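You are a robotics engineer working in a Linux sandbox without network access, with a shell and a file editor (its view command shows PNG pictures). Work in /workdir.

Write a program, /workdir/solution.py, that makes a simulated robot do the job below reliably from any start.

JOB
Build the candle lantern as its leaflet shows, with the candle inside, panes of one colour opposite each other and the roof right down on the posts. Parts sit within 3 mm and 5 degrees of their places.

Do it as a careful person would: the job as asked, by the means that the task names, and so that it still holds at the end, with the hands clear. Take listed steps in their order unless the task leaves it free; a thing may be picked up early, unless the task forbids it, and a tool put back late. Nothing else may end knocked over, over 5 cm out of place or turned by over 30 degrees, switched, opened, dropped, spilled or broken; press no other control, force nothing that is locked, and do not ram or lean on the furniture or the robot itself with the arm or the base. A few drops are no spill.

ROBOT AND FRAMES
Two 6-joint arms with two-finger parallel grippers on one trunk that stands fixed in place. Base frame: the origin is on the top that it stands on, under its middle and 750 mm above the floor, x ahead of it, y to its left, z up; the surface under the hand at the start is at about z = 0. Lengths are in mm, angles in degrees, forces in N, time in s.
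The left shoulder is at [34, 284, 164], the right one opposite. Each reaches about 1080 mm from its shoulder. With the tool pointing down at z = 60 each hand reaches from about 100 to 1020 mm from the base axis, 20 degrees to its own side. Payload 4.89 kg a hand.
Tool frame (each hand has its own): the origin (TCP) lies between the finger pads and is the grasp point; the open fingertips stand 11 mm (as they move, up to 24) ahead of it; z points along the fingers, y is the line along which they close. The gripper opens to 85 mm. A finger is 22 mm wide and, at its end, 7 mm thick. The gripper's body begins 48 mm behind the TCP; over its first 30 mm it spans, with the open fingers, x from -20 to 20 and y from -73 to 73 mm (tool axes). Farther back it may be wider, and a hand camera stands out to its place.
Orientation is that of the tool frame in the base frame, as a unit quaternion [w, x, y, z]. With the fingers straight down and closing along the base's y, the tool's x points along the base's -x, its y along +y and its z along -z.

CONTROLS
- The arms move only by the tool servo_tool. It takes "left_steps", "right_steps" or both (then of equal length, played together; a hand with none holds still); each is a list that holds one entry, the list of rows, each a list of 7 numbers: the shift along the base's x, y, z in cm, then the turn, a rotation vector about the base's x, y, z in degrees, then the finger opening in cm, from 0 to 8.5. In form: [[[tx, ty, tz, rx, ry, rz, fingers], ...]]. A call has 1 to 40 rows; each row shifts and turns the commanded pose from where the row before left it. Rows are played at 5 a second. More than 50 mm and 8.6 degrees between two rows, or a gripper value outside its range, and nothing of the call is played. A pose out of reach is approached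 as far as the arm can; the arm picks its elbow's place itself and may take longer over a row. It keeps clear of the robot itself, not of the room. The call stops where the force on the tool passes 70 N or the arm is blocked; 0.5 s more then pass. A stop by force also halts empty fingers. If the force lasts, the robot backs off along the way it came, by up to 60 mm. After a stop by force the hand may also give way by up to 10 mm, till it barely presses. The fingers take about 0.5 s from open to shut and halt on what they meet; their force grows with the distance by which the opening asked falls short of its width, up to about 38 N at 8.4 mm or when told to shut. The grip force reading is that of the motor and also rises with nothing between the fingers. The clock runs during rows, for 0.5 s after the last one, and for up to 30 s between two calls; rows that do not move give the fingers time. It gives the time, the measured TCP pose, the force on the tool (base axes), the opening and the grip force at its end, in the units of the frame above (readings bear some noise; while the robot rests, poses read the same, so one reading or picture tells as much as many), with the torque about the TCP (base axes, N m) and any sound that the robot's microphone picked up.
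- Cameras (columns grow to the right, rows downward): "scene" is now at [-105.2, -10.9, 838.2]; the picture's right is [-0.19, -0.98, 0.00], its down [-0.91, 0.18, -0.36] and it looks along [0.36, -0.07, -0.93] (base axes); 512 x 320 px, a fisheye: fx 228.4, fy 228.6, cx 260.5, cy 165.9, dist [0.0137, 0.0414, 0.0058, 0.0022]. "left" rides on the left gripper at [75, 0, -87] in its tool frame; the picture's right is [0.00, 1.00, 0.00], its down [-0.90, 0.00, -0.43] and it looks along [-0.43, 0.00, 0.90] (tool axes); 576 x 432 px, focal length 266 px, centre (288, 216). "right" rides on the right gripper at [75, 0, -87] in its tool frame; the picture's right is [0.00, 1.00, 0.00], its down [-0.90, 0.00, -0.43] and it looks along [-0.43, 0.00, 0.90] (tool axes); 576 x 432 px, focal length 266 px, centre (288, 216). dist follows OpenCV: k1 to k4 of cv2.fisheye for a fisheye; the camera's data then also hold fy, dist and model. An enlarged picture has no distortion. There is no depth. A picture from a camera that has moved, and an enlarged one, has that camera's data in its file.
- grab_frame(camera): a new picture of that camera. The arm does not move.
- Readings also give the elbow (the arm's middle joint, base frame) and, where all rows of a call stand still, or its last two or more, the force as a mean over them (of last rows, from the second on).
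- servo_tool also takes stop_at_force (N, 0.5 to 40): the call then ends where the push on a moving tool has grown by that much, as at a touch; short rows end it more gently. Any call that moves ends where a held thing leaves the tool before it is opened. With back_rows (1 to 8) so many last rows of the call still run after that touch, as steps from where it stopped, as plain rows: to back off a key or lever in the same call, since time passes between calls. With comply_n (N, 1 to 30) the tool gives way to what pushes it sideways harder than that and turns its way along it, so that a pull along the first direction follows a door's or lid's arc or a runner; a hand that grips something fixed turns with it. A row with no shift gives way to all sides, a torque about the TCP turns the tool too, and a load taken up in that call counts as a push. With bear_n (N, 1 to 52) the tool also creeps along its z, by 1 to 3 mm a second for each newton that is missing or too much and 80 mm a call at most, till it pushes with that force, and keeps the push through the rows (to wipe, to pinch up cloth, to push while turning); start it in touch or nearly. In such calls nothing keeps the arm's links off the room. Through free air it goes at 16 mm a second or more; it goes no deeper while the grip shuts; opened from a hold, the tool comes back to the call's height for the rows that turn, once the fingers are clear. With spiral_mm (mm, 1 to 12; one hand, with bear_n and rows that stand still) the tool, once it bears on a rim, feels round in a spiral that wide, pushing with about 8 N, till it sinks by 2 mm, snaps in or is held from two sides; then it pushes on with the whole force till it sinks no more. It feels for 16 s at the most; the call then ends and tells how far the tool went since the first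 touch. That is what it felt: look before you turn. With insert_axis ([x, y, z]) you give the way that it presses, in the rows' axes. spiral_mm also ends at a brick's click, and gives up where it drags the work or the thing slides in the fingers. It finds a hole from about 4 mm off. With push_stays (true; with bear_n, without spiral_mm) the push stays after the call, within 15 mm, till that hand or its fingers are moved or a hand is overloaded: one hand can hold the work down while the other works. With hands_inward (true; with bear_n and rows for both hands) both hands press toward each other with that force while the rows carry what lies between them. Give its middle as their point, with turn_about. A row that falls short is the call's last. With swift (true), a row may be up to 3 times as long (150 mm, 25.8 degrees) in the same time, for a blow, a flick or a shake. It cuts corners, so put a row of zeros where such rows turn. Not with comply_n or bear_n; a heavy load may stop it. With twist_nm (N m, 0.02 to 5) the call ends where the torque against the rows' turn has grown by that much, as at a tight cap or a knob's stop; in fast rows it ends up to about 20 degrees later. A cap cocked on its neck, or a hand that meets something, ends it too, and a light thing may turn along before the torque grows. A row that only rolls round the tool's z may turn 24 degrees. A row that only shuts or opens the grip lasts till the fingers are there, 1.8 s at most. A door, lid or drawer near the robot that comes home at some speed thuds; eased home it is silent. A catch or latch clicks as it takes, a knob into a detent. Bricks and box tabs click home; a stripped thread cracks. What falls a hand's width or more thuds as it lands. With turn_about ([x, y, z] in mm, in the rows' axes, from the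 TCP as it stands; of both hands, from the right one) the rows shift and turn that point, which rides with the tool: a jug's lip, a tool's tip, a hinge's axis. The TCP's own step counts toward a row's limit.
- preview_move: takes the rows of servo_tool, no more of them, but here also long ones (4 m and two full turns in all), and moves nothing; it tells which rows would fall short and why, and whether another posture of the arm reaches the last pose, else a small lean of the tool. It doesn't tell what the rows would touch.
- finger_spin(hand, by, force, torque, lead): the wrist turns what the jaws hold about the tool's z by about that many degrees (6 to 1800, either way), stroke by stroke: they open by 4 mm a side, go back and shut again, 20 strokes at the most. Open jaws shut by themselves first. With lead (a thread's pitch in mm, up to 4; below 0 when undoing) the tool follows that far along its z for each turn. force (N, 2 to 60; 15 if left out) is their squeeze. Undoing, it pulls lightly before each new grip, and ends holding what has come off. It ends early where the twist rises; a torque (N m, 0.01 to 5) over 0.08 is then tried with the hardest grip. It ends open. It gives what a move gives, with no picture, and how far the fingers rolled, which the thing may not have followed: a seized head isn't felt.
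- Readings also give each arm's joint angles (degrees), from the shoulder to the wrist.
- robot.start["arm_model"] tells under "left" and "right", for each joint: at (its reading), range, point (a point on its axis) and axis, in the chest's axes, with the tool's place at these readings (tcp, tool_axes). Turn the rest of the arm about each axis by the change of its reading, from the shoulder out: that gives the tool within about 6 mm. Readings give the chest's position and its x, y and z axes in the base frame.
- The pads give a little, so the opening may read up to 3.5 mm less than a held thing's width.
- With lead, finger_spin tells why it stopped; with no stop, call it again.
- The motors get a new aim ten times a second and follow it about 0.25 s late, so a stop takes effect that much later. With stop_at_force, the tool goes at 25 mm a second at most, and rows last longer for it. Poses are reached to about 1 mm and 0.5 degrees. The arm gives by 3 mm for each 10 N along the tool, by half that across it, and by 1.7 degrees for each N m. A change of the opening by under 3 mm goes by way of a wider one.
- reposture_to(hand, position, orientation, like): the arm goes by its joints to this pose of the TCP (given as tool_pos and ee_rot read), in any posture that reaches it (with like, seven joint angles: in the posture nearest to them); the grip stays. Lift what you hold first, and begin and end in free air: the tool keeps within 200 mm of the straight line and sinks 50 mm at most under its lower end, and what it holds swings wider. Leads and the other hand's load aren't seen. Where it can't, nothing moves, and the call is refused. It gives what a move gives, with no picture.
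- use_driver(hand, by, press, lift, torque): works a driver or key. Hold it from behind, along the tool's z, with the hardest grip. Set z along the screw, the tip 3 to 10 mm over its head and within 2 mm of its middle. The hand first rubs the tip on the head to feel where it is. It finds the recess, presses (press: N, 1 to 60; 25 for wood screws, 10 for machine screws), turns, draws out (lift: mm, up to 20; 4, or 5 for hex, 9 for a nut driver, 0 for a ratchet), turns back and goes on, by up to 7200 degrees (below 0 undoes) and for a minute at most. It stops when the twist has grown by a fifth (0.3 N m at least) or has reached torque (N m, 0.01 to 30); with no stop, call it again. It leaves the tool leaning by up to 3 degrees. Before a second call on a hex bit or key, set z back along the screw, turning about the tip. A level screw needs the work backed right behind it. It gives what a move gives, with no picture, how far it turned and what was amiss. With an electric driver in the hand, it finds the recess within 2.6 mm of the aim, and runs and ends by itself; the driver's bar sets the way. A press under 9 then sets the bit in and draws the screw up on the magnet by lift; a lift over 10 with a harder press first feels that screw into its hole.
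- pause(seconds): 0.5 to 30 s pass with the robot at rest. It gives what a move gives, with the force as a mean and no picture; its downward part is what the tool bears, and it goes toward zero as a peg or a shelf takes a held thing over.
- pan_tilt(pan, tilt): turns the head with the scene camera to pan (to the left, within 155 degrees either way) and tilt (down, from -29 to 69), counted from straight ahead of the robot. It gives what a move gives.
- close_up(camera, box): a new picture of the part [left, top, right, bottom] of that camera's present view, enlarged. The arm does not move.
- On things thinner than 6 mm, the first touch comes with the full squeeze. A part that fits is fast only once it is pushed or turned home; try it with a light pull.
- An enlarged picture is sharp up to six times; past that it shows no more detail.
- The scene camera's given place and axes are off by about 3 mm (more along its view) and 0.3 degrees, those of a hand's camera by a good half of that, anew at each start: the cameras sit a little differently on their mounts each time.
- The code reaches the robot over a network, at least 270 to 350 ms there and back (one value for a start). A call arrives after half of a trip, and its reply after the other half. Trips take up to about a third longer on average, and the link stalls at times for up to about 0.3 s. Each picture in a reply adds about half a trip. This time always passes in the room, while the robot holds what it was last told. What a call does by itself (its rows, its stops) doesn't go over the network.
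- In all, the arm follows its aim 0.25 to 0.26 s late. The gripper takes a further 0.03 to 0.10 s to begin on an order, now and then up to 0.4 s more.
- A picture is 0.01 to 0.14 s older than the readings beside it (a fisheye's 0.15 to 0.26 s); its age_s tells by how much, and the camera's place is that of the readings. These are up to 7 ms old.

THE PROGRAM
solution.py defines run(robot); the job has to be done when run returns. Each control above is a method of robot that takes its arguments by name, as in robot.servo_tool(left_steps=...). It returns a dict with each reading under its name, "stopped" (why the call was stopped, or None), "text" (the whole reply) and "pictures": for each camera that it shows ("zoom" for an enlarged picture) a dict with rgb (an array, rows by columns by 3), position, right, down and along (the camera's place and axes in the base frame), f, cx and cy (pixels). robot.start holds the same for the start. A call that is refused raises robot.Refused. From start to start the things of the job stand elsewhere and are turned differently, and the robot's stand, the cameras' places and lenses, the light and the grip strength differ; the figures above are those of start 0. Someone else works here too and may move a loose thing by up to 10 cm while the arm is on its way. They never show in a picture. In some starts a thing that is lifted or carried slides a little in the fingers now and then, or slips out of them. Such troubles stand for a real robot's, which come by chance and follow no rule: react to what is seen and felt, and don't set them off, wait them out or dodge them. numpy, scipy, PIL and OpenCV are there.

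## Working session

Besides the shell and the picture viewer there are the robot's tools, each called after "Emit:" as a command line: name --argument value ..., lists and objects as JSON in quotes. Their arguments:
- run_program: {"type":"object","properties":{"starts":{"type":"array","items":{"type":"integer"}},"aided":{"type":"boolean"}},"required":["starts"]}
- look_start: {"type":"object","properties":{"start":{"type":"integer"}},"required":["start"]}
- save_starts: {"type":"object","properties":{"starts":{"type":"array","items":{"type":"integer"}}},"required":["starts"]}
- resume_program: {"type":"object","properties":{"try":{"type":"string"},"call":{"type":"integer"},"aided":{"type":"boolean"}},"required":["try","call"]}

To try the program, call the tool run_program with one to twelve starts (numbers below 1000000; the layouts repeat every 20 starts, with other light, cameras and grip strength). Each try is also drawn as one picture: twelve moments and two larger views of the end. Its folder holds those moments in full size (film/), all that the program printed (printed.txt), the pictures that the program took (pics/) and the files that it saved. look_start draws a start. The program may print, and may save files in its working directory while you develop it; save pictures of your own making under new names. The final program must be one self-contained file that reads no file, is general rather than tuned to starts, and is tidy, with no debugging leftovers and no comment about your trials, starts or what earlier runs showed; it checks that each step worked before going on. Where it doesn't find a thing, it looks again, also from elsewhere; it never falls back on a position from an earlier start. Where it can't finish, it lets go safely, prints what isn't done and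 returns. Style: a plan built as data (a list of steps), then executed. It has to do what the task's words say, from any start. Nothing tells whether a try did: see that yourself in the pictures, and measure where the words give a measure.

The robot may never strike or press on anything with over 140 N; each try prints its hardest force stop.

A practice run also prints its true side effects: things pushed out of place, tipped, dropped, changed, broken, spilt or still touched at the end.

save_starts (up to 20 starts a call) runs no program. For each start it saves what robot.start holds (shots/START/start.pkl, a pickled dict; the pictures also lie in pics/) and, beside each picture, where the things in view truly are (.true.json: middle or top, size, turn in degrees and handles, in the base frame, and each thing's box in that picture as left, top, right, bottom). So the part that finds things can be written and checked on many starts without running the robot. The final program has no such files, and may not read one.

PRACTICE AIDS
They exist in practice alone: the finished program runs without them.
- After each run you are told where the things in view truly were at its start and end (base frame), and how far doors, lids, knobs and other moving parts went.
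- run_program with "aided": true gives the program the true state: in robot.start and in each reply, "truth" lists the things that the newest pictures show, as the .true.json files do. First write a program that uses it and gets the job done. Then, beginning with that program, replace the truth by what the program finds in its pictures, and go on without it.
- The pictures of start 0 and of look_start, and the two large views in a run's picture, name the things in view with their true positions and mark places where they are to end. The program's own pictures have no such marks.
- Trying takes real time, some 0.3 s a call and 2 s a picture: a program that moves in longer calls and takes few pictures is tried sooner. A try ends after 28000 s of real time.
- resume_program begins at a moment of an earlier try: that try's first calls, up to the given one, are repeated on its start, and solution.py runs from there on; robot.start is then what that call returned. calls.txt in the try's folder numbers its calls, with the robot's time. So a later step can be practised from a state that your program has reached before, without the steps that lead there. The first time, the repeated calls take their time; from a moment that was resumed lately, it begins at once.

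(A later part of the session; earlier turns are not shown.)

Emit:
run_program --starts '[121,136,143,141,156,157,163,150,151,161,176,148]' --aided true

```text
start 121: the program ran to its end; ended at 755 s after 435 calls; force stops 0; side effects: none; picture: runs/025_start121/film.png
truly, at the start (base frame, mm): lantern base middle [224.0, -156.0, 14.0], turned 69.0 degrees; lantern post middle [409.0, 89.0, 69.0], turned -99.0 degrees; lantern post middle [418.0, 148.0, 69.0], turned -99.0 degrees; lantern post middle [359.0, 157.0, 69.0], turned -99.0 degrees; lantern post middle [349.0, 98.0, 69.0], turned -99.0 degrees; lantern pane middle [236.0, -364.0, 56.0], turned -67.0 degrees; lantern pane middle [325.0, -327.0, 56.0], turned -67.0 degrees; lantern pane middle [280.0, -345.0, 56.0], turned -67.0 degrees; lantern candle middle [22.0, -205.0, 28.0], turned -174.0 degrees; lantern roof middle [244.0, 40.0, 32.0], turned -174.0 degrees; post block middle [384.0, 123.0, 14.0], turned -99.0 degrees; lantern leaflet middle [509.0, -206.0, 133.0], turned -81.0 degrees; pane block middle [258.0, -354.0, 13.0], turned -67.0 degrees
truly, at the end (base frame, mm): lantern base middle [224.0, -156.0, 14.0], turned 69.0 degrees; lantern post middle [172.0, -179.0, 69.0], turned 158.0 degrees; lantern post middle [247.0, -208.0, 69.0], turned -111.0 degrees; lantern post middle [201.0, -104.0, 69.0], turned -111.0 degrees; lantern post middle [276.0, -133.0, 69.0], turned -111.0 degrees; lantern pane middle [187.0, -141.0, 76.0], turned -111.0 degrees; lantern candle middle [224.0, -155.0, 51.0], turned 171.0 degrees; lantern roof middle [223.0, -155.0, 152.0], turned 159.0 degrees; wick rod middle [319.0, 316.0, 71.0], turned 90.0 degrees; lantern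 leaflet middle [509.0, -206.0, 133.0], turned -81.0 degrees; wick rod middle [317.0, 372.0, 71.0], turned 90.0 degrees; wick rod middle [263.0, 318.0, 71.0], turned 90.0 degrees; wick rod middle [261.0, 372.0, 71.0], turned 90.0 degrees; rod block middle [290.0, 345.0, 20.0], turned -90.0 degrees; pane block middle [291.0, -343.0, 13.0], turned -68.0 degrees; post block middle [384.0, 123.0, 14.0], turned -99.0 degrees
amber pane 1 between the posts: no arm had room for it
The lantern is built.

start 136: the program ran to its end; ended at 1021 s after 969 calls; force stops 0; side effects: none; picture: runs/025_start136/film.png
truly, at the start (base frame, mm): lantern base middle [401.0, -282.0, 14.0], turned 144.0 degrees; lantern post middle [451.0, -111.0, 69.0], turned -93.0 degrees; lantern post middle [454.0, -51.0, 69.0], turned -93.0 degrees; lantern post middle [394.0, -48.0, 69.0], turned -93.0 degrees; lantern post middle [391.0, -108.0, 69.0], turned -93.0 degrees; lantern pane middle [269.0, -553.0, 56.0], turned -66.0 degrees; lantern pane middle [313.0, -534.0, 56.0], turned -66.0 degrees; lantern pane middle [401.0, -495.0, 56.0], turned -66.0 degrees; lantern pane middle [357.0, -515.0, 56.0], turned -66.0 degrees; lantern candle middle [223.0, -273.0, 28.0], turned 58.0 degrees; lantern roof middle [93.0, -236.0, 32.0], turned 100.0 degrees; pane block middle [335.0, -524.0, 13.0], turned -66.0 degrees; wick rod middle [419.0, 116.0, 71.0], turned 90.0 degrees; wick rod middle [417.0, 172.0, 71.0], turned 90.0 degrees; wick rod middle [363.0, 118.0, 71.0], turned 90.0 degrees; lantern leaflet middle [619.0, -227.0, 133.0], turned -88.0 degrees
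truly, at the end (base frame, mm): lantern base middle [401.0, -282.0, 14.0], turned 144.0 degrees; lantern post middle [345.0, -291.0, 69.0], turned -125.0 degrees; lantern post middle [392.0, -226.0, 69.0], turned -126.0 degrees; lantern pane middle [424.0, -249.0, 76.0], turned -36.0 degrees; lantern pane middle [368.0, -259.0, 76.0], turned 54.0 degrees; lantern roof middle [400.0, -283.0, 152.0], turned -35.0 degrees; wick rod middle [417.0, 172.0, 71.0], turned 90.0 degrees; wick rod middle [361.0, 172.0, 71.0], turned 90.0 degrees; wick rod middle [419.0, 116.0, 71.0], turned 90.0 degrees; wick rod middle [363.0, 118.0, 71.0], turned 90.0 degrees; lantern leaflet middle [619.0, -227.0, 133.0], turned -88.0 degrees; taper rack leaflet middle [639.0, 370.0, 133.0], turned -90.0 degrees; rack base middle [390.0, 370.0, 59.0], turned -90.0 degrees; rod block middle [390.0, 145.0, 20.0], turned -90.0 degrees; post block middle [423.0, -79.0, 14.0], turned -93.0 degrees; pouring trough middle [270.0, 370.0, 10.0], turned -90.0 degrees
amber pane 1 between the posts: no arm had room for it
roof down on the posts: the roof has moved
The lantern is built.

start 143: the program ran to its end; ended at 686 s after 383 calls; force stops 0; side effects: none; picture: runs/025_start143/film.png
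truly, at the start (base frame, mm): lantern base middle [170.0, 19.0, 14.0], turned 77.0 degrees; lantern post middle [348.0, 179.0, 69.0], turned -85.0 degrees; lantern post middle [343.0, 239.0, 69.0], turned -85.0 degrees; lantern post middle [283.0, 234.0, 69.0], turned -85.0 degrees; lantern post middle [288.0, 174.0, 69.0], turned -85.0 degrees; lantern pane middle [171.0, -254.0, 56.0], turned -69.0 degrees; lantern pane middle [216.0, -236.0, 56.0], turned -69.0 degrees; lantern pane middle [305.0, -202.0, 56.0], turned -69.0 degrees; lantern pane middle [261.0, -219.0, 56.0], turned -69.0 degrees; lantern candle middle [51.0, -165.0, 28.0], turned 172.0 degrees; lantern roof middle [174.0, 211.0, 32.0], turned 80.0 degrees; lantern leaflet middle [463.0, -86.0, 133.0], turned -91.0 degrees; post block middle [315.0, 206.0, 14.0], turned -85.0 degrees; pane block middle [238.0, -228.0, 13.0], turned -69.0 degrees; taper rack leaflet middle [489.0, 670.0, 133.0], turned -90.0 degrees; rod block middle [240.0, 445.0, 20.0], turned -90.0 degrees
truly, at the end (base frame, mm): lantern base middle [170.0, 19.0, 14.0], turned 77.0 degrees; lantern post middle [140.0, 67.0, 69.0], turned -103.0 degrees; lantern post middle [218.0, 49.0, 69.0], turned -103.0 degrees; lantern post middle [121.0, -10.0, 69.0], turned -103.0 degrees; lantern post middle [199.0, -29.0, 69.0], turned -104.0 degrees; lantern pane middle [208.0, 10.0, 76.0], turned -103.0 degrees; lantern pane middle [160.0, -19.0, 76.0], turned -13.0 degrees; lantern pane middle [130.0, 28.0, 76.0], turned 76.0 degrees; lantern pane middle [178.0, 58.0, 76.0], turned -13.0 degrees; lantern candle middle [170.0, 20.0, 51.0], turned -135.0 degrees; lantern roof middle [169.0, 19.0, 152.0], turned 167.0 degrees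; wick rod middle [269.0, 416.0, 71.0], turned 90.0 degrees; lantern leaflet middle [453.0, -91.0, 133.0], turned -94.0 degrees; wick rod middle [267.0, 472.0, 71.0], turned 90.0 degrees; wick rod middle [213.0, 418.0, 71.0], turned 90.0 degrees; post block middle [315.0, 207.0, 14.0], turned -85.0 degrees
candle into the round recess: the right arm cannot make way
The lantern is built.

start 141: the program ran to its end; ended at 738 s after 422 calls; force stops 0; side effects: none; picture: runs/025_start141/film.png
truly, at the start (base frame, mm): lantern base middle [224.0, -156.0, 14.0], turned 69.0 degrees; lantern post middle [409.0, 89.0, 69.0], turned -99.0 degrees; lantern post middle [418.0, 148.0, 69.0], turned -99.0 degrees; lantern post middle [359.0, 157.0, 69.0], turned -99.0 degrees; lantern post middle [349.0, 98.0, 69.0], turned -99.0 degrees; lantern pane middle [236.0, -364.0, 56.0], turned -67.0 degrees; lantern pane middle [325.0, -327.0, 56.0], turned -67.0 degrees; lantern pane middle [280.0, -345.0, 56.0], turned -67.0 degrees; lantern candle middle [22.0, -205.0, 28.0], turned -174.0 degrees; lantern roof middle [244.0, 40.0, 32.0], turned -174.0 degrees; lantern leaflet middle [509.0, -206.0, 133.0], turned -81.0 degrees; post block middle [384.0, 123.0, 14.0], turned -99.0 degrees; pane block middle [258.0, -354.0, 13.0], turned -67.0 degrees
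truly, at the end (base frame, mm): lantern base middle [224.0, -156.0, 14.0], turned 69.0 degrees; lantern post middle [172.0, -179.0, 69.0], turned 159.0 degrees; lantern post middle [247.0, -208.0, 69.0], turned -111.0 degrees; lantern post middle [201.0, -104.0, 69.0], turned -111.0 degrees; lantern post middle [276.0, -133.0, 69.0], turned -111.0 degrees; lantern pane middle [187.0, -141.0, 76.0], turned -111.0 degrees; lantern candle middle [224.0, -155.0, 51.0], turned 171.0 degrees; lantern roof middle [224.0, -156.0, 152.0], turned 159.0 degrees; wick rod middle [319.0, 316.0, 71.0], turned 90.0 degrees; lantern leaflet middle [509.0, -206.0, 133.0], turned -81.0 degrees; wick rod middle [317.0, 372.0, 71.0], turned 90.0 degrees; wick rod middle [263.0, 318.0, 71.0], turned 90.0 degrees; wick rod middle [261.0, 372.0, 71.0], turned 90.0 degrees; rod block middle [290.0, 345.0, 20.0], turned -90.0 degrees; pane block middle [292.0, -343.0, 13.0], turned -68.0 degrees; post block middle [383.0, 123.0, 14.0], turned -99.0 degrees
amber pane 1 between the posts: no arm had room for it
The lantern is built.

start 156: the program ran to its end; ended at 1010 s after 984 calls; force stops 0; side effects: none; picture: runs/025_start156/film.png
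truly, at the start (base frame, mm): lantern base middle [401.0, -282.0, 14.0], turned 144.0 degrees; lantern post middle [451.0, -111.0, 69.0], turned -93.0 degrees; lantern post middle [454.0, -51.0, 69.0], turned -93.0 degrees; lantern post middle [394.0, -48.0, 69.0], turned -93.0 degrees; lantern post middle [391.0, -108.0, 69.0], turned -93.0 degrees; lantern pane middle [269.0, -553.0, 56.0], turned -66.0 degrees; lantern pane middle [313.0, -534.0, 56.0], turned -66.0 degrees; lantern pane middle [401.0, -495.0, 56.0], turned -66.0 degrees; lantern pane middle [357.0, -515.0, 56.0], turned -66.0 degrees; lantern candle middle [223.0, -273.0, 28.0], turned 58.0 degrees; lantern roof middle [93.0, -236.0, 32.0], turned 100.0 degrees; wick rod middle [419.0, 116.0, 71.0], turned 90.0 degrees; wick rod middle [417.0, 172.0, 71.0], turned 90.0 degrees; lantern leaflet middle [619.0, -227.0, 133.0], turned -88.0 degrees; pane block middle [335.0, -524.0, 13.0], turned -66.0 degrees; post block middle [423.0, -80.0, 14.0], turned -93.0 degrees
truly, at the end (base frame, mm): lantern base middle [401.0, -282.0, 14.0], turned 144.0 degrees; lantern post middle [345.0, -291.0, 69.0], turned -126.0 degrees; lantern post middle [392.0, -226.0, 69.0], turned -126.0 degrees; lantern pane middle [369.0, -259.0, 76.0], turned 54.0 degrees; lantern roof middle [400.0, -282.0, 152.0], turned -35.0 degrees; wick rod middle [417.0, 172.0, 71.0], turned 90.0 degrees; wick rod middle [361.0, 172.0, 71.0], turned 90.0 degrees; wick rod middle [419.0, 116.0, 71.0], turned 90.0 degrees; wick rod middle [363.0, 118.0, 71.0], turned 90.0 degrees; lantern leaflet middle [619.0, -227.0, 133.0], turned -88.0 degrees; taper rack leaflet middle [639.0, 370.0, 133.0], turned -90.0 degrees;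 rack base middle [390.0, 370.0, 59.0], turned -90.0 degrees; rod block middle [390.0, 145.0, 20.0], turned -90.0 degrees; post block middle [422.0, -80.0, 14.0], turned -93.0 degrees; pouring trough middle [270.0, 370.0, 10.0], turned -90.0 degrees
amber pane 1 between the posts: no arm had room for it
The lantern is built.

start 157: the program ran to its end; ended at 981 s after 1062 calls; force stops 0; side effects: none; picture: runs/025_start157/film.png
truly, at the start (base frame, mm): lantern base middle [426.0, -249.0, 14.0], turned -86.0 degrees; lantern post middle [444.0, -57.0, 69.0], turned -69.0 degrees; lantern post middle [423.0, -1.0, 69.0], turned -69.0 degrees; lantern post middle [366.0, -22.0, 69.0], turned -69.0 degrees; lantern post middle [387.0, -78.0, 69.0], turned -69.0 degrees; lantern pane middle [283.0, -437.0, 56.0], turned -108.0 degrees; lantern pane middle [374.0, -466.0, 56.0], turned -108.0 degrees; lantern pane middle [329.0, -452.0, 56.0], turned -108.0 degrees; lantern candle middle [264.0, -285.0, 28.0], turned -141.0 degrees; lantern roof middle [109.0, -153.0, 32.0], turned -57.0 degrees; pane block middle [306.0, -444.0, 13.0], turned -108.0 degrees; post block middle [405.0, -39.0, 14.0], turned -69.0 degrees; wick rod middle [419.0, 216.0, 71.0], turned 90.0 degrees; wick rod middle [363.0, 218.0, 71.0], turned 90.0 degrees; lantern leaflet middle [631.0, -220.0, 133.0], turned -92.0 degrees; wick rod middle [417.0, 272.0, 71.0], turned 90.0 degrees
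truly, at the end (base frame, mm): lantern base middle [427.0, -249.0, 14.0], turned -86.0 degrees; lantern post middle [390.0, -292.0, 69.0], turned 4.0 degrees; lantern post middle [470.0, -286.0, 69.0], turned -86.0 degrees; lantern post middle [464.0, -206.0, 69.0], turned -86.0 degrees; lantern post middle [384.0, -212.0, 69.0], turned -86.0 degrees; lantern pane middle [387.0, -252.0, 76.0], turned 94.0 degrees; lantern candle middle [427.0, -248.0, 51.0], turned -100.0 degrees; lantern roof middle [426.0, -250.0, 152.0], turned -86.0 degrees; wick rod middle [417.0, 272.0, 71.0], turned 90.0 degrees; wick rod middle [419.0, 216.0, 71.0], turned 90.0 degrees; wick rod middle [361.0, 272.0, 71.0], turned 90.0 degrees; wick rod middle [363.0, 218.0, 71.0], turned 90.0 degrees; lantern leaflet middle [631.0, -220.0, 133.0], turned -92.0 degrees; rod block middle [390.0, 245.0, 20.0], turned -90.0 degrees; taper rack leaflet middle [639.0, 470.0, 133.0], turned -90.0 degrees; rack base middle [390.0, 470.0, 59.0], turned -90.0 degrees
The lantern is built.

start 163: the program ran to its end; ended at 723 s after 407 calls; force stops 0; side effects: none; picture: runs/025_start163/film.png
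truly, at the start (base frame, mm): lantern base middle [170.0, 19.0, 14.0], turned 77.0 degrees; lantern post middle [348.0, 179.0, 69.0], turned -85.0 degrees; lantern post middle [343.0, 239.0, 69.0], turned -85.0 degrees; lantern post middle [283.0, 234.0, 69.0], turned -85.0 degrees; lantern post middle [288.0, 174.0, 69.0], turned -85.0 degrees; lantern pane middle [171.0, -254.0, 56.0], turned -69.0 degrees; lantern pane middle [216.0, -236.0, 56.0], turned -69.0 degrees; lantern pane middle [306.0, -202.0, 56.0], turned -69.0 degrees; lantern pane middle [261.0, -219.0, 56.0], turned -69.0 degrees; lantern candle middle [51.0, -165.0, 28.0], turned 172.0 degrees; lantern roof middle [174.0, 211.0, 32.0], turned 80.0 degrees; lantern leaflet middle [463.0, -86.0, 133.0], turned -91.0 degrees; wick rod middle [269.0, 416.0, 71.0], turned 90.0 degrees; wick rod middle [267.0, 472.0, 71.0], turned 90.0 degrees; post block middle [315.0, 206.0, 14.0], turned -85.0 degrees; wick rod middle [212.0, 418.0, 71.0], turned 90.0 degrees
truly, at the end (base frame, mm): lantern base middle [170.0, 19.0, 14.0], turned 77.0 degrees; lantern post middle [140.0, 67.0, 69.0], turned -103.0 degrees; lantern post middle [218.0, 49.0, 69.0], turned -103.0 degrees; lantern post middle [121.0, -10.0, 69.0], turned -104.0 degrees; lantern post middle [199.0, -29.0, 69.0], turned -103.0 degrees; lantern pane middle [208.0, 10.0, 76.0], turned -103.0 degrees; lantern pane middle [160.0, -20.0, 76.0], turned -13.0 degrees; lantern pane middle [131.0, 28.0, 76.0], turned 77.0 degrees; lantern pane middle [178.0, 58.0, 76.0], turned -13.0 degrees; lantern candle middle [170.0, 19.0, 51.0], turned 177.0 degrees; lantern roof middle [170.0, 20.0, 152.0], turned 167.0 degrees; lantern leaflet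 middle [463.0, -86.0, 133.0], turned -91.0 degrees; wick rod middle [269.0, 416.0, 71.0], turned 90.0 degrees; wick rod middle [267.0, 472.0, 71.0], turned 90.0 degrees; wick rod middle [212.0, 418.0, 71.0], turned 90.0 degrees; post block middle [315.0, 207.0, 14.0], turned -85.0 degrees
candle into the round recess: the right arm cannot make way
The lantern is built.

start 150: the program ran to its end; ended at 667 s after 369 calls; force stops 0; side effects: none; picture: runs/025_start150/film.png
truly, at the start (base frame, mm): lantern base middle [264.0, -40.0, 14.0], turned -60.0 degrees; lantern post middle [286.0, 106.0, 69.0], turned -88.0 degrees; lantern post middle [283.0, 166.0, 69.0], turned -88.0 degrees; lantern post middle [223.0, 164.0, 69.0], turned -88.0 degrees; lantern post middle [226.0, 104.0, 69.0], turned -88.0 degrees; lantern pane middle [174.0, -242.0, 56.0], turned -97.0 degrees; lantern pane middle [221.0, -248.0, 56.0], turned -97.0 degrees; lantern pane middle [317.0, -259.0, 56.0], turned -97.0 degrees; lantern pane middle [269.0, -253.0, 56.0], turned -97.0 degrees; lantern candle middle [80.0, -68.0, 28.0], turned 102.0 degrees; lantern roof middle [55.0, 129.0, 32.0], turned 166.0 degrees; lantern leaflet middle [473.0, -30.0, 133.0], turned -93.0 degrees; pane block middle [245.0, -250.0, 13.0], turned -97.0 degrees; post block middle [254.0, 135.0, 14.0], turned -88.0 degrees
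truly, at the end (base frame, mm): lantern base middle [264.0, -40.0, 14.0], turned -60.0 degrees; lantern post middle [250.0, -94.0, 69.0], turned -150.0 degrees; lantern post middle [209.0, -25.0, 69.0], turned -150.0 degrees; lantern post middle [278.0, 15.0, 69.0], turned -149.0 degrees; lantern post middle [319.0, -54.0, 69.0], turned -60.0 degrees; lantern pane middle [244.0, -5.0, 76.0], turned 30.0 degrees; lantern pane middle [299.0, -19.0, 76.0], turned 120.0 degrees; lantern pane middle [285.0, -74.0, 76.0], turned -150.0 degrees; lantern pane middle [230.0, -60.0, 76.0], turned -60.0 degrees; lantern candle middle [264.0, -39.0, 51.0], turned 18.0 degrees; lantern roof middle [264.0, -39.0, 152.0], turned 121.0 degrees; wick rod middle [269.0, 416.0, 71.0], turned 90.0 degrees; wick rod middle [267.0, 472.0, 71.0], turned 90.0 degrees; wick rod middle [212.0, 418.0, 71.0], turned 90.0 degrees; lantern leaflet middle [473.0, -30.0, 133.0], turned -93.0 degrees; wick rod middle [211.0, 472.0, 71.0], turned 90.0 degrees
The lantern is built.

start 151: the program ran to its end; ended at 815 s after 429 calls; force stops 0; side effects: none; picture: runs/025_start151/film.png
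truly, at the start (base frame, mm): lantern base middle [219.0, -89.0, 14.0], turned -140.0 degrees; lantern post middle [355.0, 76.0, 69.0], turned -93.0 degrees; lantern post middle [358.0, 136.0, 69.0], turned -93.0 degrees; lantern post middle [298.0, 140.0, 69.0], turned -93.0 degrees; lantern post middle [295.0, 80.0, 69.0], turned -93.0 degrees; lantern pane middle [226.0, -261.0, 56.0], turned -89.0 degrees; lantern pane middle [274.0, -260.0, 56.0], turned -89.0 degrees; lantern pane middle [370.0, -258.0, 56.0], turned -89.0 degrees; lantern pane middle [322.0, -259.0, 56.0], turned -89.0 degrees; lantern candle middle [119.0, -227.0, 28.0], turned -38.0 degrees; lantern roof middle [170.0, 167.0, 32.0], turned -106.0 degrees; lantern leaflet middle [516.0, -86.0, 133.0], turned -88.0 degrees; wick rod middle [319.0, 366.0, 71.0], turned 90.0 degrees; post block middle [327.0, 108.0, 14.0], turned -93.0 degrees; wick rod middle [317.0, 422.0, 71.0], turned 90.0 degrees; wick rod middle [263.0, 368.0, 71.0], turned 90.0 degrees
truly, at the end (base frame, mm): lantern base middle [219.0, -89.0, 14.0], turned -140.0 degrees; lantern post middle [214.0, -146.0, 69.0], turned -140.0 degrees; lantern post middle [162.0, -84.0, 69.0], turned -140.0 degrees; lantern post middle [224.0, -33.0, 69.0], turned -140.0 degrees; lantern post middle [275.0, -94.0, 69.0], turned -140.0 degrees; lantern pane middle [193.0, -59.0, 76.0], turned 40.0 degrees; lantern pane middle [249.0, -63.0, 76.0], turned 130.0 degrees; lantern pane middle [245.0, -120.0, 76.0], turned -140.0 degrees; lantern candle middle [220.0, -89.0, 51.0], turned 43.0 degrees; lantern roof middle [218.0, -89.0, 152.0], turned -140.0 degrees; wick rod middle [319.0, 366.0, 71.0], turned 90.0 degrees; wick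 rod middle [317.0, 422.0, 71.0], turned 90.0 degrees; wick rod middle [263.0, 368.0, 71.0], turned 90.0 degrees; lantern leaflet middle [516.0, -86.0, 133.0], turned -88.0 degrees; wick rod middle [261.0, 422.0, 71.0], turned 90.0 degrees; pane block middle [297.0, -260.0, 13.0], turned -89.0 degrees
candle into the round recess: the candle has moved
amber pane 2 between the posts: the pane slid in the fingers
The lantern is built.

start 161: the program ran to its end; ended at 759 s after 427 calls; force stops 0; side effects: none; picture: runs/025_start161/film.png
truly, at the start (base frame, mm): lantern base middle [224.0, -156.0, 14.0], turned 69.0 degrees; lantern post middle [409.0, 89.0, 69.0], turned -99.0 degrees; lantern post middle [418.0, 148.0, 69.0], turned -99.0 degrees; lantern post middle [359.0, 157.0, 69.0], turned -99.0 degrees; lantern post middle [349.0, 98.0, 69.0], turned -99.0 degrees; lantern pane middle [236.0, -364.0, 56.0], turned -67.0 degrees; lantern pane middle [325.0, -327.0, 56.0], turned -67.0 degrees; lantern pane middle [280.0, -345.0, 56.0], turned -67.0 degrees; lantern candle middle [22.0, -205.0, 28.0], turned -174.0 degrees; lantern roof middle [244.0, 40.0, 32.0], turned -174.0 degrees; lantern leaflet middle [509.0, -206.0, 133.0], turned -81.0 degrees; post block middle [384.0, 123.0, 14.0], turned -99.0 degrees; pane block middle [258.0, -354.0, 13.0], turned -67.0 degrees; wick rod middle [263.0, 318.0, 71.0], turned 90.0 degrees; wick rod middle [317.0, 372.0, 71.0], turned 90.0 degrees
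truly, at the end (base frame, mm): lantern base middle [224.0, -156.0, 14.0], turned 69.0 degrees; lantern post middle [172.0, -179.0, 69.0], turned 159.0 degrees; lantern post middle [247.0, -208.0, 69.0], turned -111.0 degrees; lantern post middle [201.0, -104.0, 69.0], turned -111.0 degrees; lantern post middle [276.0, -133.0, 69.0], turned -111.0 degrees; lantern pane middle [186.0, -141.0, 76.0], turned -111.0 degrees; lantern candle middle [223.0, -156.0, 51.0], turned 160.0 degrees; lantern roof middle [223.0, -155.0, 152.0], turned 159.0 degrees; wick rod middle [319.0, 316.0, 71.0], turned 90.0 degrees; lantern leaflet middle [509.0, -206.0, 133.0], turned -81.0 degrees; wick rod middle [317.0, 372.0, 71.0], turned 90.0 degrees; wick rod middle [263.0, 318.0, 71.0], turned 90.0 degrees; wick rod middle [261.0, 372.0, 71.0], turned 90.0 degrees; rod block middle [290.0, 345.0, 20.0], turned -90.0 degrees; post block middle [383.0, 122.0, 14.0], turned -98.0 degrees; pane block middle [280.0, -347.0, 13.0], turned -67.0 degrees
amber pane 1 between the posts: no arm had room for it
The lantern is built.

start 176: the program ran to its end; ended at 1542 s after 1330 calls; force stops 0; side effects: none; picture: runs/025_start176/film.png
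truly, at the start (base frame, mm): lantern base middle [401.0, -282.0, 14.0], turned 144.0 degrees; lantern post middle [451.0, -112.0, 69.0], turned -93.0 degrees; lantern post middle [454.0, -52.0, 69.0], turned -93.0 degrees; lantern post middle [394.0, -49.0, 69.0], turned -93.0 degrees; lantern post middle [391.0, -108.0, 69.0], turned -93.0 degrees; lantern pane middle [269.0, -553.0, 56.0], turned -66.0 degrees; lantern pane middle [313.0, -534.0, 56.0], turned -66.0 degrees; lantern pane middle [401.0, -496.0, 56.0], turned -66.0 degrees; lantern pane middle [357.0, -515.0, 56.0], turned -66.0 degrees; lantern candle middle [222.0, -273.0, 28.0], turned 58.0 degrees; lantern roof middle [93.0, -236.0, 32.0], turned 100.0 degrees; wick rod middle [419.0, 116.0, 71.0], turned 90.0 degrees; wick rod middle [363.0, 118.0, 71.0], turned 90.0 degrees; post block middle [423.0, -80.0, 14.0], turned -93.0 degrees; wick rod middle [417.0, 172.0, 71.0], turned 90.0 degrees; wick rod middle [361.0, 172.0, 71.0], turned 90.0 degrees
truly, at the end (base frame, mm): lantern base middle [401.0, -284.0, 14.0], turned 143.0 degrees; lantern post middle [345.0, -292.0, 69.0], turned -127.0 degrees; lantern post middle [409.0, -340.0, 69.0], turned -127.0 degrees; lantern post middle [457.0, -276.0, 69.0], turned -127.0 degrees; lantern post middle [393.0, -228.0, 69.0], turned -127.0 degrees; lantern pane middle [323.0, -575.0, 51.0], turned -155.0 degrees; lantern pane middle [342.0, -551.0, 56.0], turned -68.0 degrees; lantern pane middle [430.0, -518.0, 56.0], turned -68.0 degrees; lantern pane middle [385.0, -535.0, 56.0], turned -68.0 degrees; lantern candle middle [401.0, -284.0, 51.0], turned 87.0 degrees; lantern roof middle [93.0, -236.0, 32.0], turned 100.0 degrees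; wick rod middle [417.0, 172.0, 71.0], turned 90.0 degrees; wick rod middle [361.0, 172.0, 71.0], turned 90.0 degrees; wick rod middle [419.0, 116.0, 71.0], turned 90.0 degrees; wick rod middle [363.0, 118.0, 71.0], turned 90.0 degrees; lantern leaflet middle [619.0, -227.0, 133.0], turned -88.0 degrees
amber pane 1 between the posts: no arm had room for it
amber pane 1 between the posts: the pane does not go into its seat
amber pane 1 between the posts: the pane does not go into its seat
amber pane 1 between the posts: the pane does not go into its seat
amber pane 1 between the posts: the pane does not go into its seat
amber pane 1 between the posts: the fingers missed the pane
Giving up, as it failed 6 times. Not done: amber pane 1 between the posts; amber pane 2 between the posts; blue pane 1 between the posts; blue pane 2 between the posts; roof down on the posts

start 148: the program ran to its end; ended at 666 s after 380 calls; force stops 0; side effects: none; picture: runs/025_start148/film.png
truly, at the start (base frame, mm): lantern base middle [289.0, -70.0, 14.0], turned 4.0 degrees; lantern post middle [415.0, 142.0, 69.0], turned -97.0 degrees; lantern post middle [422.0, 201.0, 69.0], turned -97.0 degrees; lantern post middle [363.0, 208.0, 69.0], turned -97.0 degrees; lantern post middle [356.0, 149.0, 69.0], turned -97.0 degrees; lantern pane middle [201.0, -330.0, 56.0], turned -63.0 degrees; lantern pane middle [243.0, -309.0, 56.0], turned -63.0 degrees; lantern pane middle [329.0, -265.0, 56.0], turned -63.0 degrees; lantern pane middle [286.0, -287.0, 56.0], turned -63.0 degrees; lantern candle middle [143.0, -149.0, 28.0], turned 76.0 degrees; lantern roof middle [182.0, 98.0, 32.0], turned -7.0 degrees; lantern leaflet middle [542.0, -173.0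, 133.0], turned -76.0 degrees; pane block middle [265.0, -298.0, 13.0], turned -63.0 degrees; post block middle [389.0, 175.0, 14.0], turned -97.0 degrees
truly, at the end (base frame, mm): lantern base middle [289.0, -70.0, 14.0], turned 4.0 degrees; lantern post middle [332.0, -107.0, 69.0], turned -86.0 degrees; lantern post middle [252.0, -113.0, 69.0], turned -86.0 degrees; lantern post middle [246.0, -33.0, 69.0], turned -85.0 degrees; lantern post middle [326.0, -27.0, 69.0], turned -86.0 degrees; lantern pane middle [292.0, -110.0, 76.0], turned 4.0 degrees; lantern pane middle [249.0, -72.0, 76.0], turned 94.0 degrees; lantern candle middle [289.0, -69.0, 51.0], turned 163.0 degrees; lantern roof middle [289.0, -70.0, 152.0], turned 4.0 degrees; wick rod middle [369.0, 366.0, 71.0], turned 90.0 degrees; wick rod middle [367.0, 422.0, 71.0], turned 90.0 degrees; wick rod middle [313.0, 368.0, 71.0], turned 90.0 degrees; lantern leaflet middle [542.0, -173.0, 133.0], turned -76.0 degrees; wick rod middle [311.0, 422.0, 71.0], turned 90.0 degrees; post block middle [389.0, 176.0, 14.0], turned -97.0 degrees; rod block middle [340.0, 395.0, 20.0], turned -90.0 degrees
The lantern is built.
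```

```bash
cd /workdir; python3 t28.py 025 | grep -v "#[5-9]\.[0-9]* pane \[.*used 0.0" | cut -c1-150 | awk '/^start/{n=0} {n++; if(n<14) print}'; for s in 136 157 176 143; do echo == $s; grep REFUSED runs/025_start$s/notes.txt | sed -E 's/^\[([0-9]+) t=[0-9]+\] REFUSED [0-9]+/\1/; s/[0-9]+(\.[0-9]+)?( |,)/N /2g' | cut -c1-200 | sort | uniq -c | sort -rn | head -5; done
```

```text
start121 11 tr=0.71 te=0.8 cf=0.5 cm=1.0 ck=0.8 cz=5.1 roof=1.0 
     #4.2 post [-0.2  0.1  2.5] t1 fit[0.  0.8] 1.0 used 0.0
     #4.3 post [0.1 0.4 2.9] t0 fit[0.  0.7] 0.9 used 0.0
     [46 t=420] PRINT amber pane 1 between the posts: no arm had room for it
     #11.2 roof [ 1.  -0.7  6.1] t0 fit[-0.   7.8] 1.0 used 7.8
start136 12 tr=0.74 te=1.1 cf=0.6 cm=0.6 ck=0.9 cz=3.5 roof=1.5 
     [48 t=644] PRINT amber pane 1 between the posts: no arm had room for it
     #7.1L pane [ 0.9  0.2 -0.1] t0 fit[0.  2.1] 0.5 used 2.1
     #7.2 pane [ 1.6 -0.1 -2.5] t0 fit[0.  0.1] 0.5 used 0.1
     #9.1L pane [ 0.9 -0.4  0. ] t0 fit[0.  2.3] 0.5 used 2.3
     #9.2 pane [ 1.3 -0.4 -2.5] t0 fit[0.  0.1] 0.5 used 0.1
     #9.3 pane [ 1.2  0.2 -2.3] t0 fit[-0.  -0.1] 0.5 used 0.1
     [81 t=934] PRINT roof down on the posts: the roof has moved
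start141 11 tr=0.77 te=0.6 cf=0.8 cm=0.8 ck=0.9 cz=2.5 roof=0.2 
     [46 t=416] PRINT amber pane 1 between the posts: no arm had room for it
     #8.2 pane [-1.1 -0.3  0. ] t0 fit[-0.  21.7] 0.5 used 21.7
     #8.3 pane [ -0.7   0.3 -21.9] t0 fit[  0.  -27.7] 1.0 used 21.7
start143 10 tr=0.65 te=1.2 cf=0.6 cm=1.2 ck=0.9 cz=6.0 roof=0.8 
     [8 t=50] PRINT candle into the round recess: the right arm cannot make way
     #6.1L pane [ 0.6 -0.2 -0.2] t0 fit[ 0. -0.] 0.4 used 0.0
     #6.2 pane [0.  0.2 3.3] t0 fit[-0.   3.5] 1.0 used 3.5
     #8.1L pane [ 0.4  0.3 -0.3] t0 fit[-0. -0.] 0.4 used 0.0
     #9.1L pane [ 0.6  0.5 -0.1] t0 fit[-0.   0.3] 0.4 used 0.0
start148 10 tr=0.72 te=1.4 cf=0.7 cm=0.8 ck=0.9 cz=5.0 roof=0.2 
start150 10 tr=0.78 te=1.0 cf=0.6 cm=0.9 ck=0.8 cz=5.3 roof=0.1 
     #10.2 roof [-0.  -0.6 -0.2] t0 fit[0. 0.] 0.4 used 0.0
     #10.3 roof [-0.5 -0.1 -0.2] t0 fit[-0. -0.] 0.4 used 0.0
start151 12 tr=0.78 te=1.0 cf=0.7 cm=0.8 ck=0.8 cz=5.0 roof=0.8 
     [10 t=80] PRINT candle into the round recess: the candle has moved
     #8.1L pane [-0.2  0.  17.8] t0 fit[-0.  17.3] 1.0 used 17.3
     [59 t=539] PRINT amber pane 2 between the posts: the pane slid in the fingers
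start156 11 tr=0.82 te=1.1 cf=0.7 cm=0.7 ck=0.9 cz=1.7 roof=1.1 
     [48 t=641] PRINT amber pane 1 between the posts: no arm had room for it
     #7.1L pane [2.1 0.3 0.2] t0 fit[-0.   1.7] 0.5 used 1.7
     [57 t=711]  JAM pane [-0.9  0.4 97.7] [-0.7  1.3  0.5]
start157 10 tr=0.7 te=3.5 cf=0.7 cm=1.5 ck=0.9 cz=3.6 roof=2.6 
     #8.1L pane [2.3 0.  0. ] t0 fit[0.  1.1] 0.8 used 0.0
     #10.1L roof [ 2.4 -0.   0.3] t0 fit[0.  1.2] 0.5 used 0.0
     #10.2 roof [ 2.7  0.6 -0. ] t0 fit[-0.   1.2] 0.7 used 0.0
     #10.3 roof [2.6 0.6 0.3] t1 fit[0.  1.2] 0.5 used 0.0
start161 11 tr=0.79 te=0.7 cf=0.5 cm=0.8 ck=0.8 cz=4.7 roof=1.2 
     [46 t=424] PRINT amber pane 1 between the posts: no arm had room for it
start163 10 tr=0.68 te=1.6 cf=0.5 cm=1.3 ck=0.8 cz=6.4 roof=0.7 
     [8 t=50] PRINT candle into the round recess: the right arm cannot make way
     [45 t=375]  JAM post [ 0.9  0.2 16.6] [-1.   1.4  0.9]
     #5.4 post [-0.1 -0.1  0.1] t1 fit[-1.6 -0. ] 0.9 used 1.6
     #9.1L pane [0.5 0.4 0.5] t0 fit[-0.   0.1] 0.4 used 0.0
start176 9 tr=0.73 te=3.2 cf=0.7 cm=0.5 ck=0.9 cz=1.7 
     [47 t=584] PRINT amber pane 1 between the posts: no arm had room for it
     #7.1L pane [1.8 0.2 0.2] t0 fit[0.  2.9] 0.2 used 0.0
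     [56 t=647]  JAM pane [ 0.9 -0.3 99.6] [ 0.4 -0.4  0.7]
     #7.4 pane [ 1.7 -0.6 -0.3] t0 fit[-3.3  0. ] 0.5 used 3.3
     [57 t=660]  JAM pane [ 0.1  0.8 98.8] [-1.1  0.2  0.5]
     [58 t=677]  JAM pane [ 0.5  0.3 98.8] [-0.1  0.2  0.5]
     [59 t=692]  JAM pane [-0.5 -1.4 98.8] [ 0.2 -0.5  0.3]
     [60 t=706]  JAM pane [ 0.7 -0.5 99.2] [0.5 0.5 0.5]
     [61 t=721]  JAM pane [ 0.4 -0.3 99.1] [0.1 0.3 1. ]
     [62 t=738]  JAM pane [-0.7 -0.6 99.4] [ 0.1 -0.1 -0.9]
     [64 t=766]  JAM pane [ 0.5  1.5 17.7] [ 0.6 -0.6 -1.7]
     #7.12 pane [ 5.1 -0.4 -0.7] t1 fit[ 5.4 -0. ] 0.5 used 5.4
== 136
    204 9 left hand would fall short: row N (row 2: the arm would meet the other arm; short by N mm and N degrees; another posture of the arm reaches the last pose) right hand would fall short: row N  N (row 
     84 45 left hand would fall short: row N (row 2: the arm would meet the other arm; short by N mm and N degrees; another posture of the arm reaches the last pose) right hand would fall short: row N  N (row
     41 24 left hand would fall short: row N (row 2: the arm would meet the other arm; short by N mm and N degrees; another posture of the arm reaches the last pose) right hand would fall short: row N  N (row
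     34 9 left hand would fall short: row N  N  N  N (row 2: the arm would meet the other arm; short by N mm and N degrees; another posture of the arm reaches the last pose) right hand would fall short: row N
     34 8 left hand would fall short: row N (row 2: the arm would meet the other arm; short by N mm and N degrees; another posture of the arm reaches the last pose) right hand would fall short: row N  N (row 
== 157
    336 5 left hand would fall short: row N (row 2: the arm would meet the other arm; short by N mm and N degrees; another posture of the arm reaches the last pose) right hand would fall short: row N  N (row 
    185 47 left hand would fall short: row N (row 2: the arm would meet the other arm; short by N mm and N degrees; another posture of the arm reaches the last pose) right hand would fall short: row N  N (row
     42 5 left hand would fall short: row N  N  N  N (row 2: the arm would meet the other arm; short by N mm and N degrees; another posture of the arm reaches the last pose) right hand would fall short: row N
     40 26 left hand would fall short: row N (row 2: the arm would meet the other arm; short by N mm and N degrees; another posture of the arm reaches the last pose) right hand would fall short: row N  N (row
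     33 12 left hand would fall short: row N (row 2: the arm would meet the other arm; short by N mm and N degrees; another posture of the arm reaches the last pose) right hand would fall short: row N  N (row
== 176
    158 8 left hand would fall short: row N (row 2: the arm would meet the other arm; short by N mm and N degrees; another posture of the arm reaches the last pose) right hand would fall short: row N  N (row 
     84 44 left hand would fall short: row N (row 2: the arm would meet the other arm; short by N mm and N degrees; another posture of the arm reaches the last pose) right hand would fall short: row N  N (row
     42 8 right hand would fall short: row N  N (row 1: the arm would meet the other arm; short by N mm and N degrees; no clear posture reaches the last pose from here; it does with the tool turned by [N  N  
     41 23 left hand would fall short: row N (row 2: the arm would meet the other arm; short by N mm and N degrees; another posture of the arm reaches the last pose) right hand would fall short: row N  N (row
     37 8 left hand would fall short: row N (row 2: the arm would meet the other arm; short by N mm and N degrees; another posture of the arm reaches the last pose) right hand would fall short: row N  N  N (r
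== 143
```

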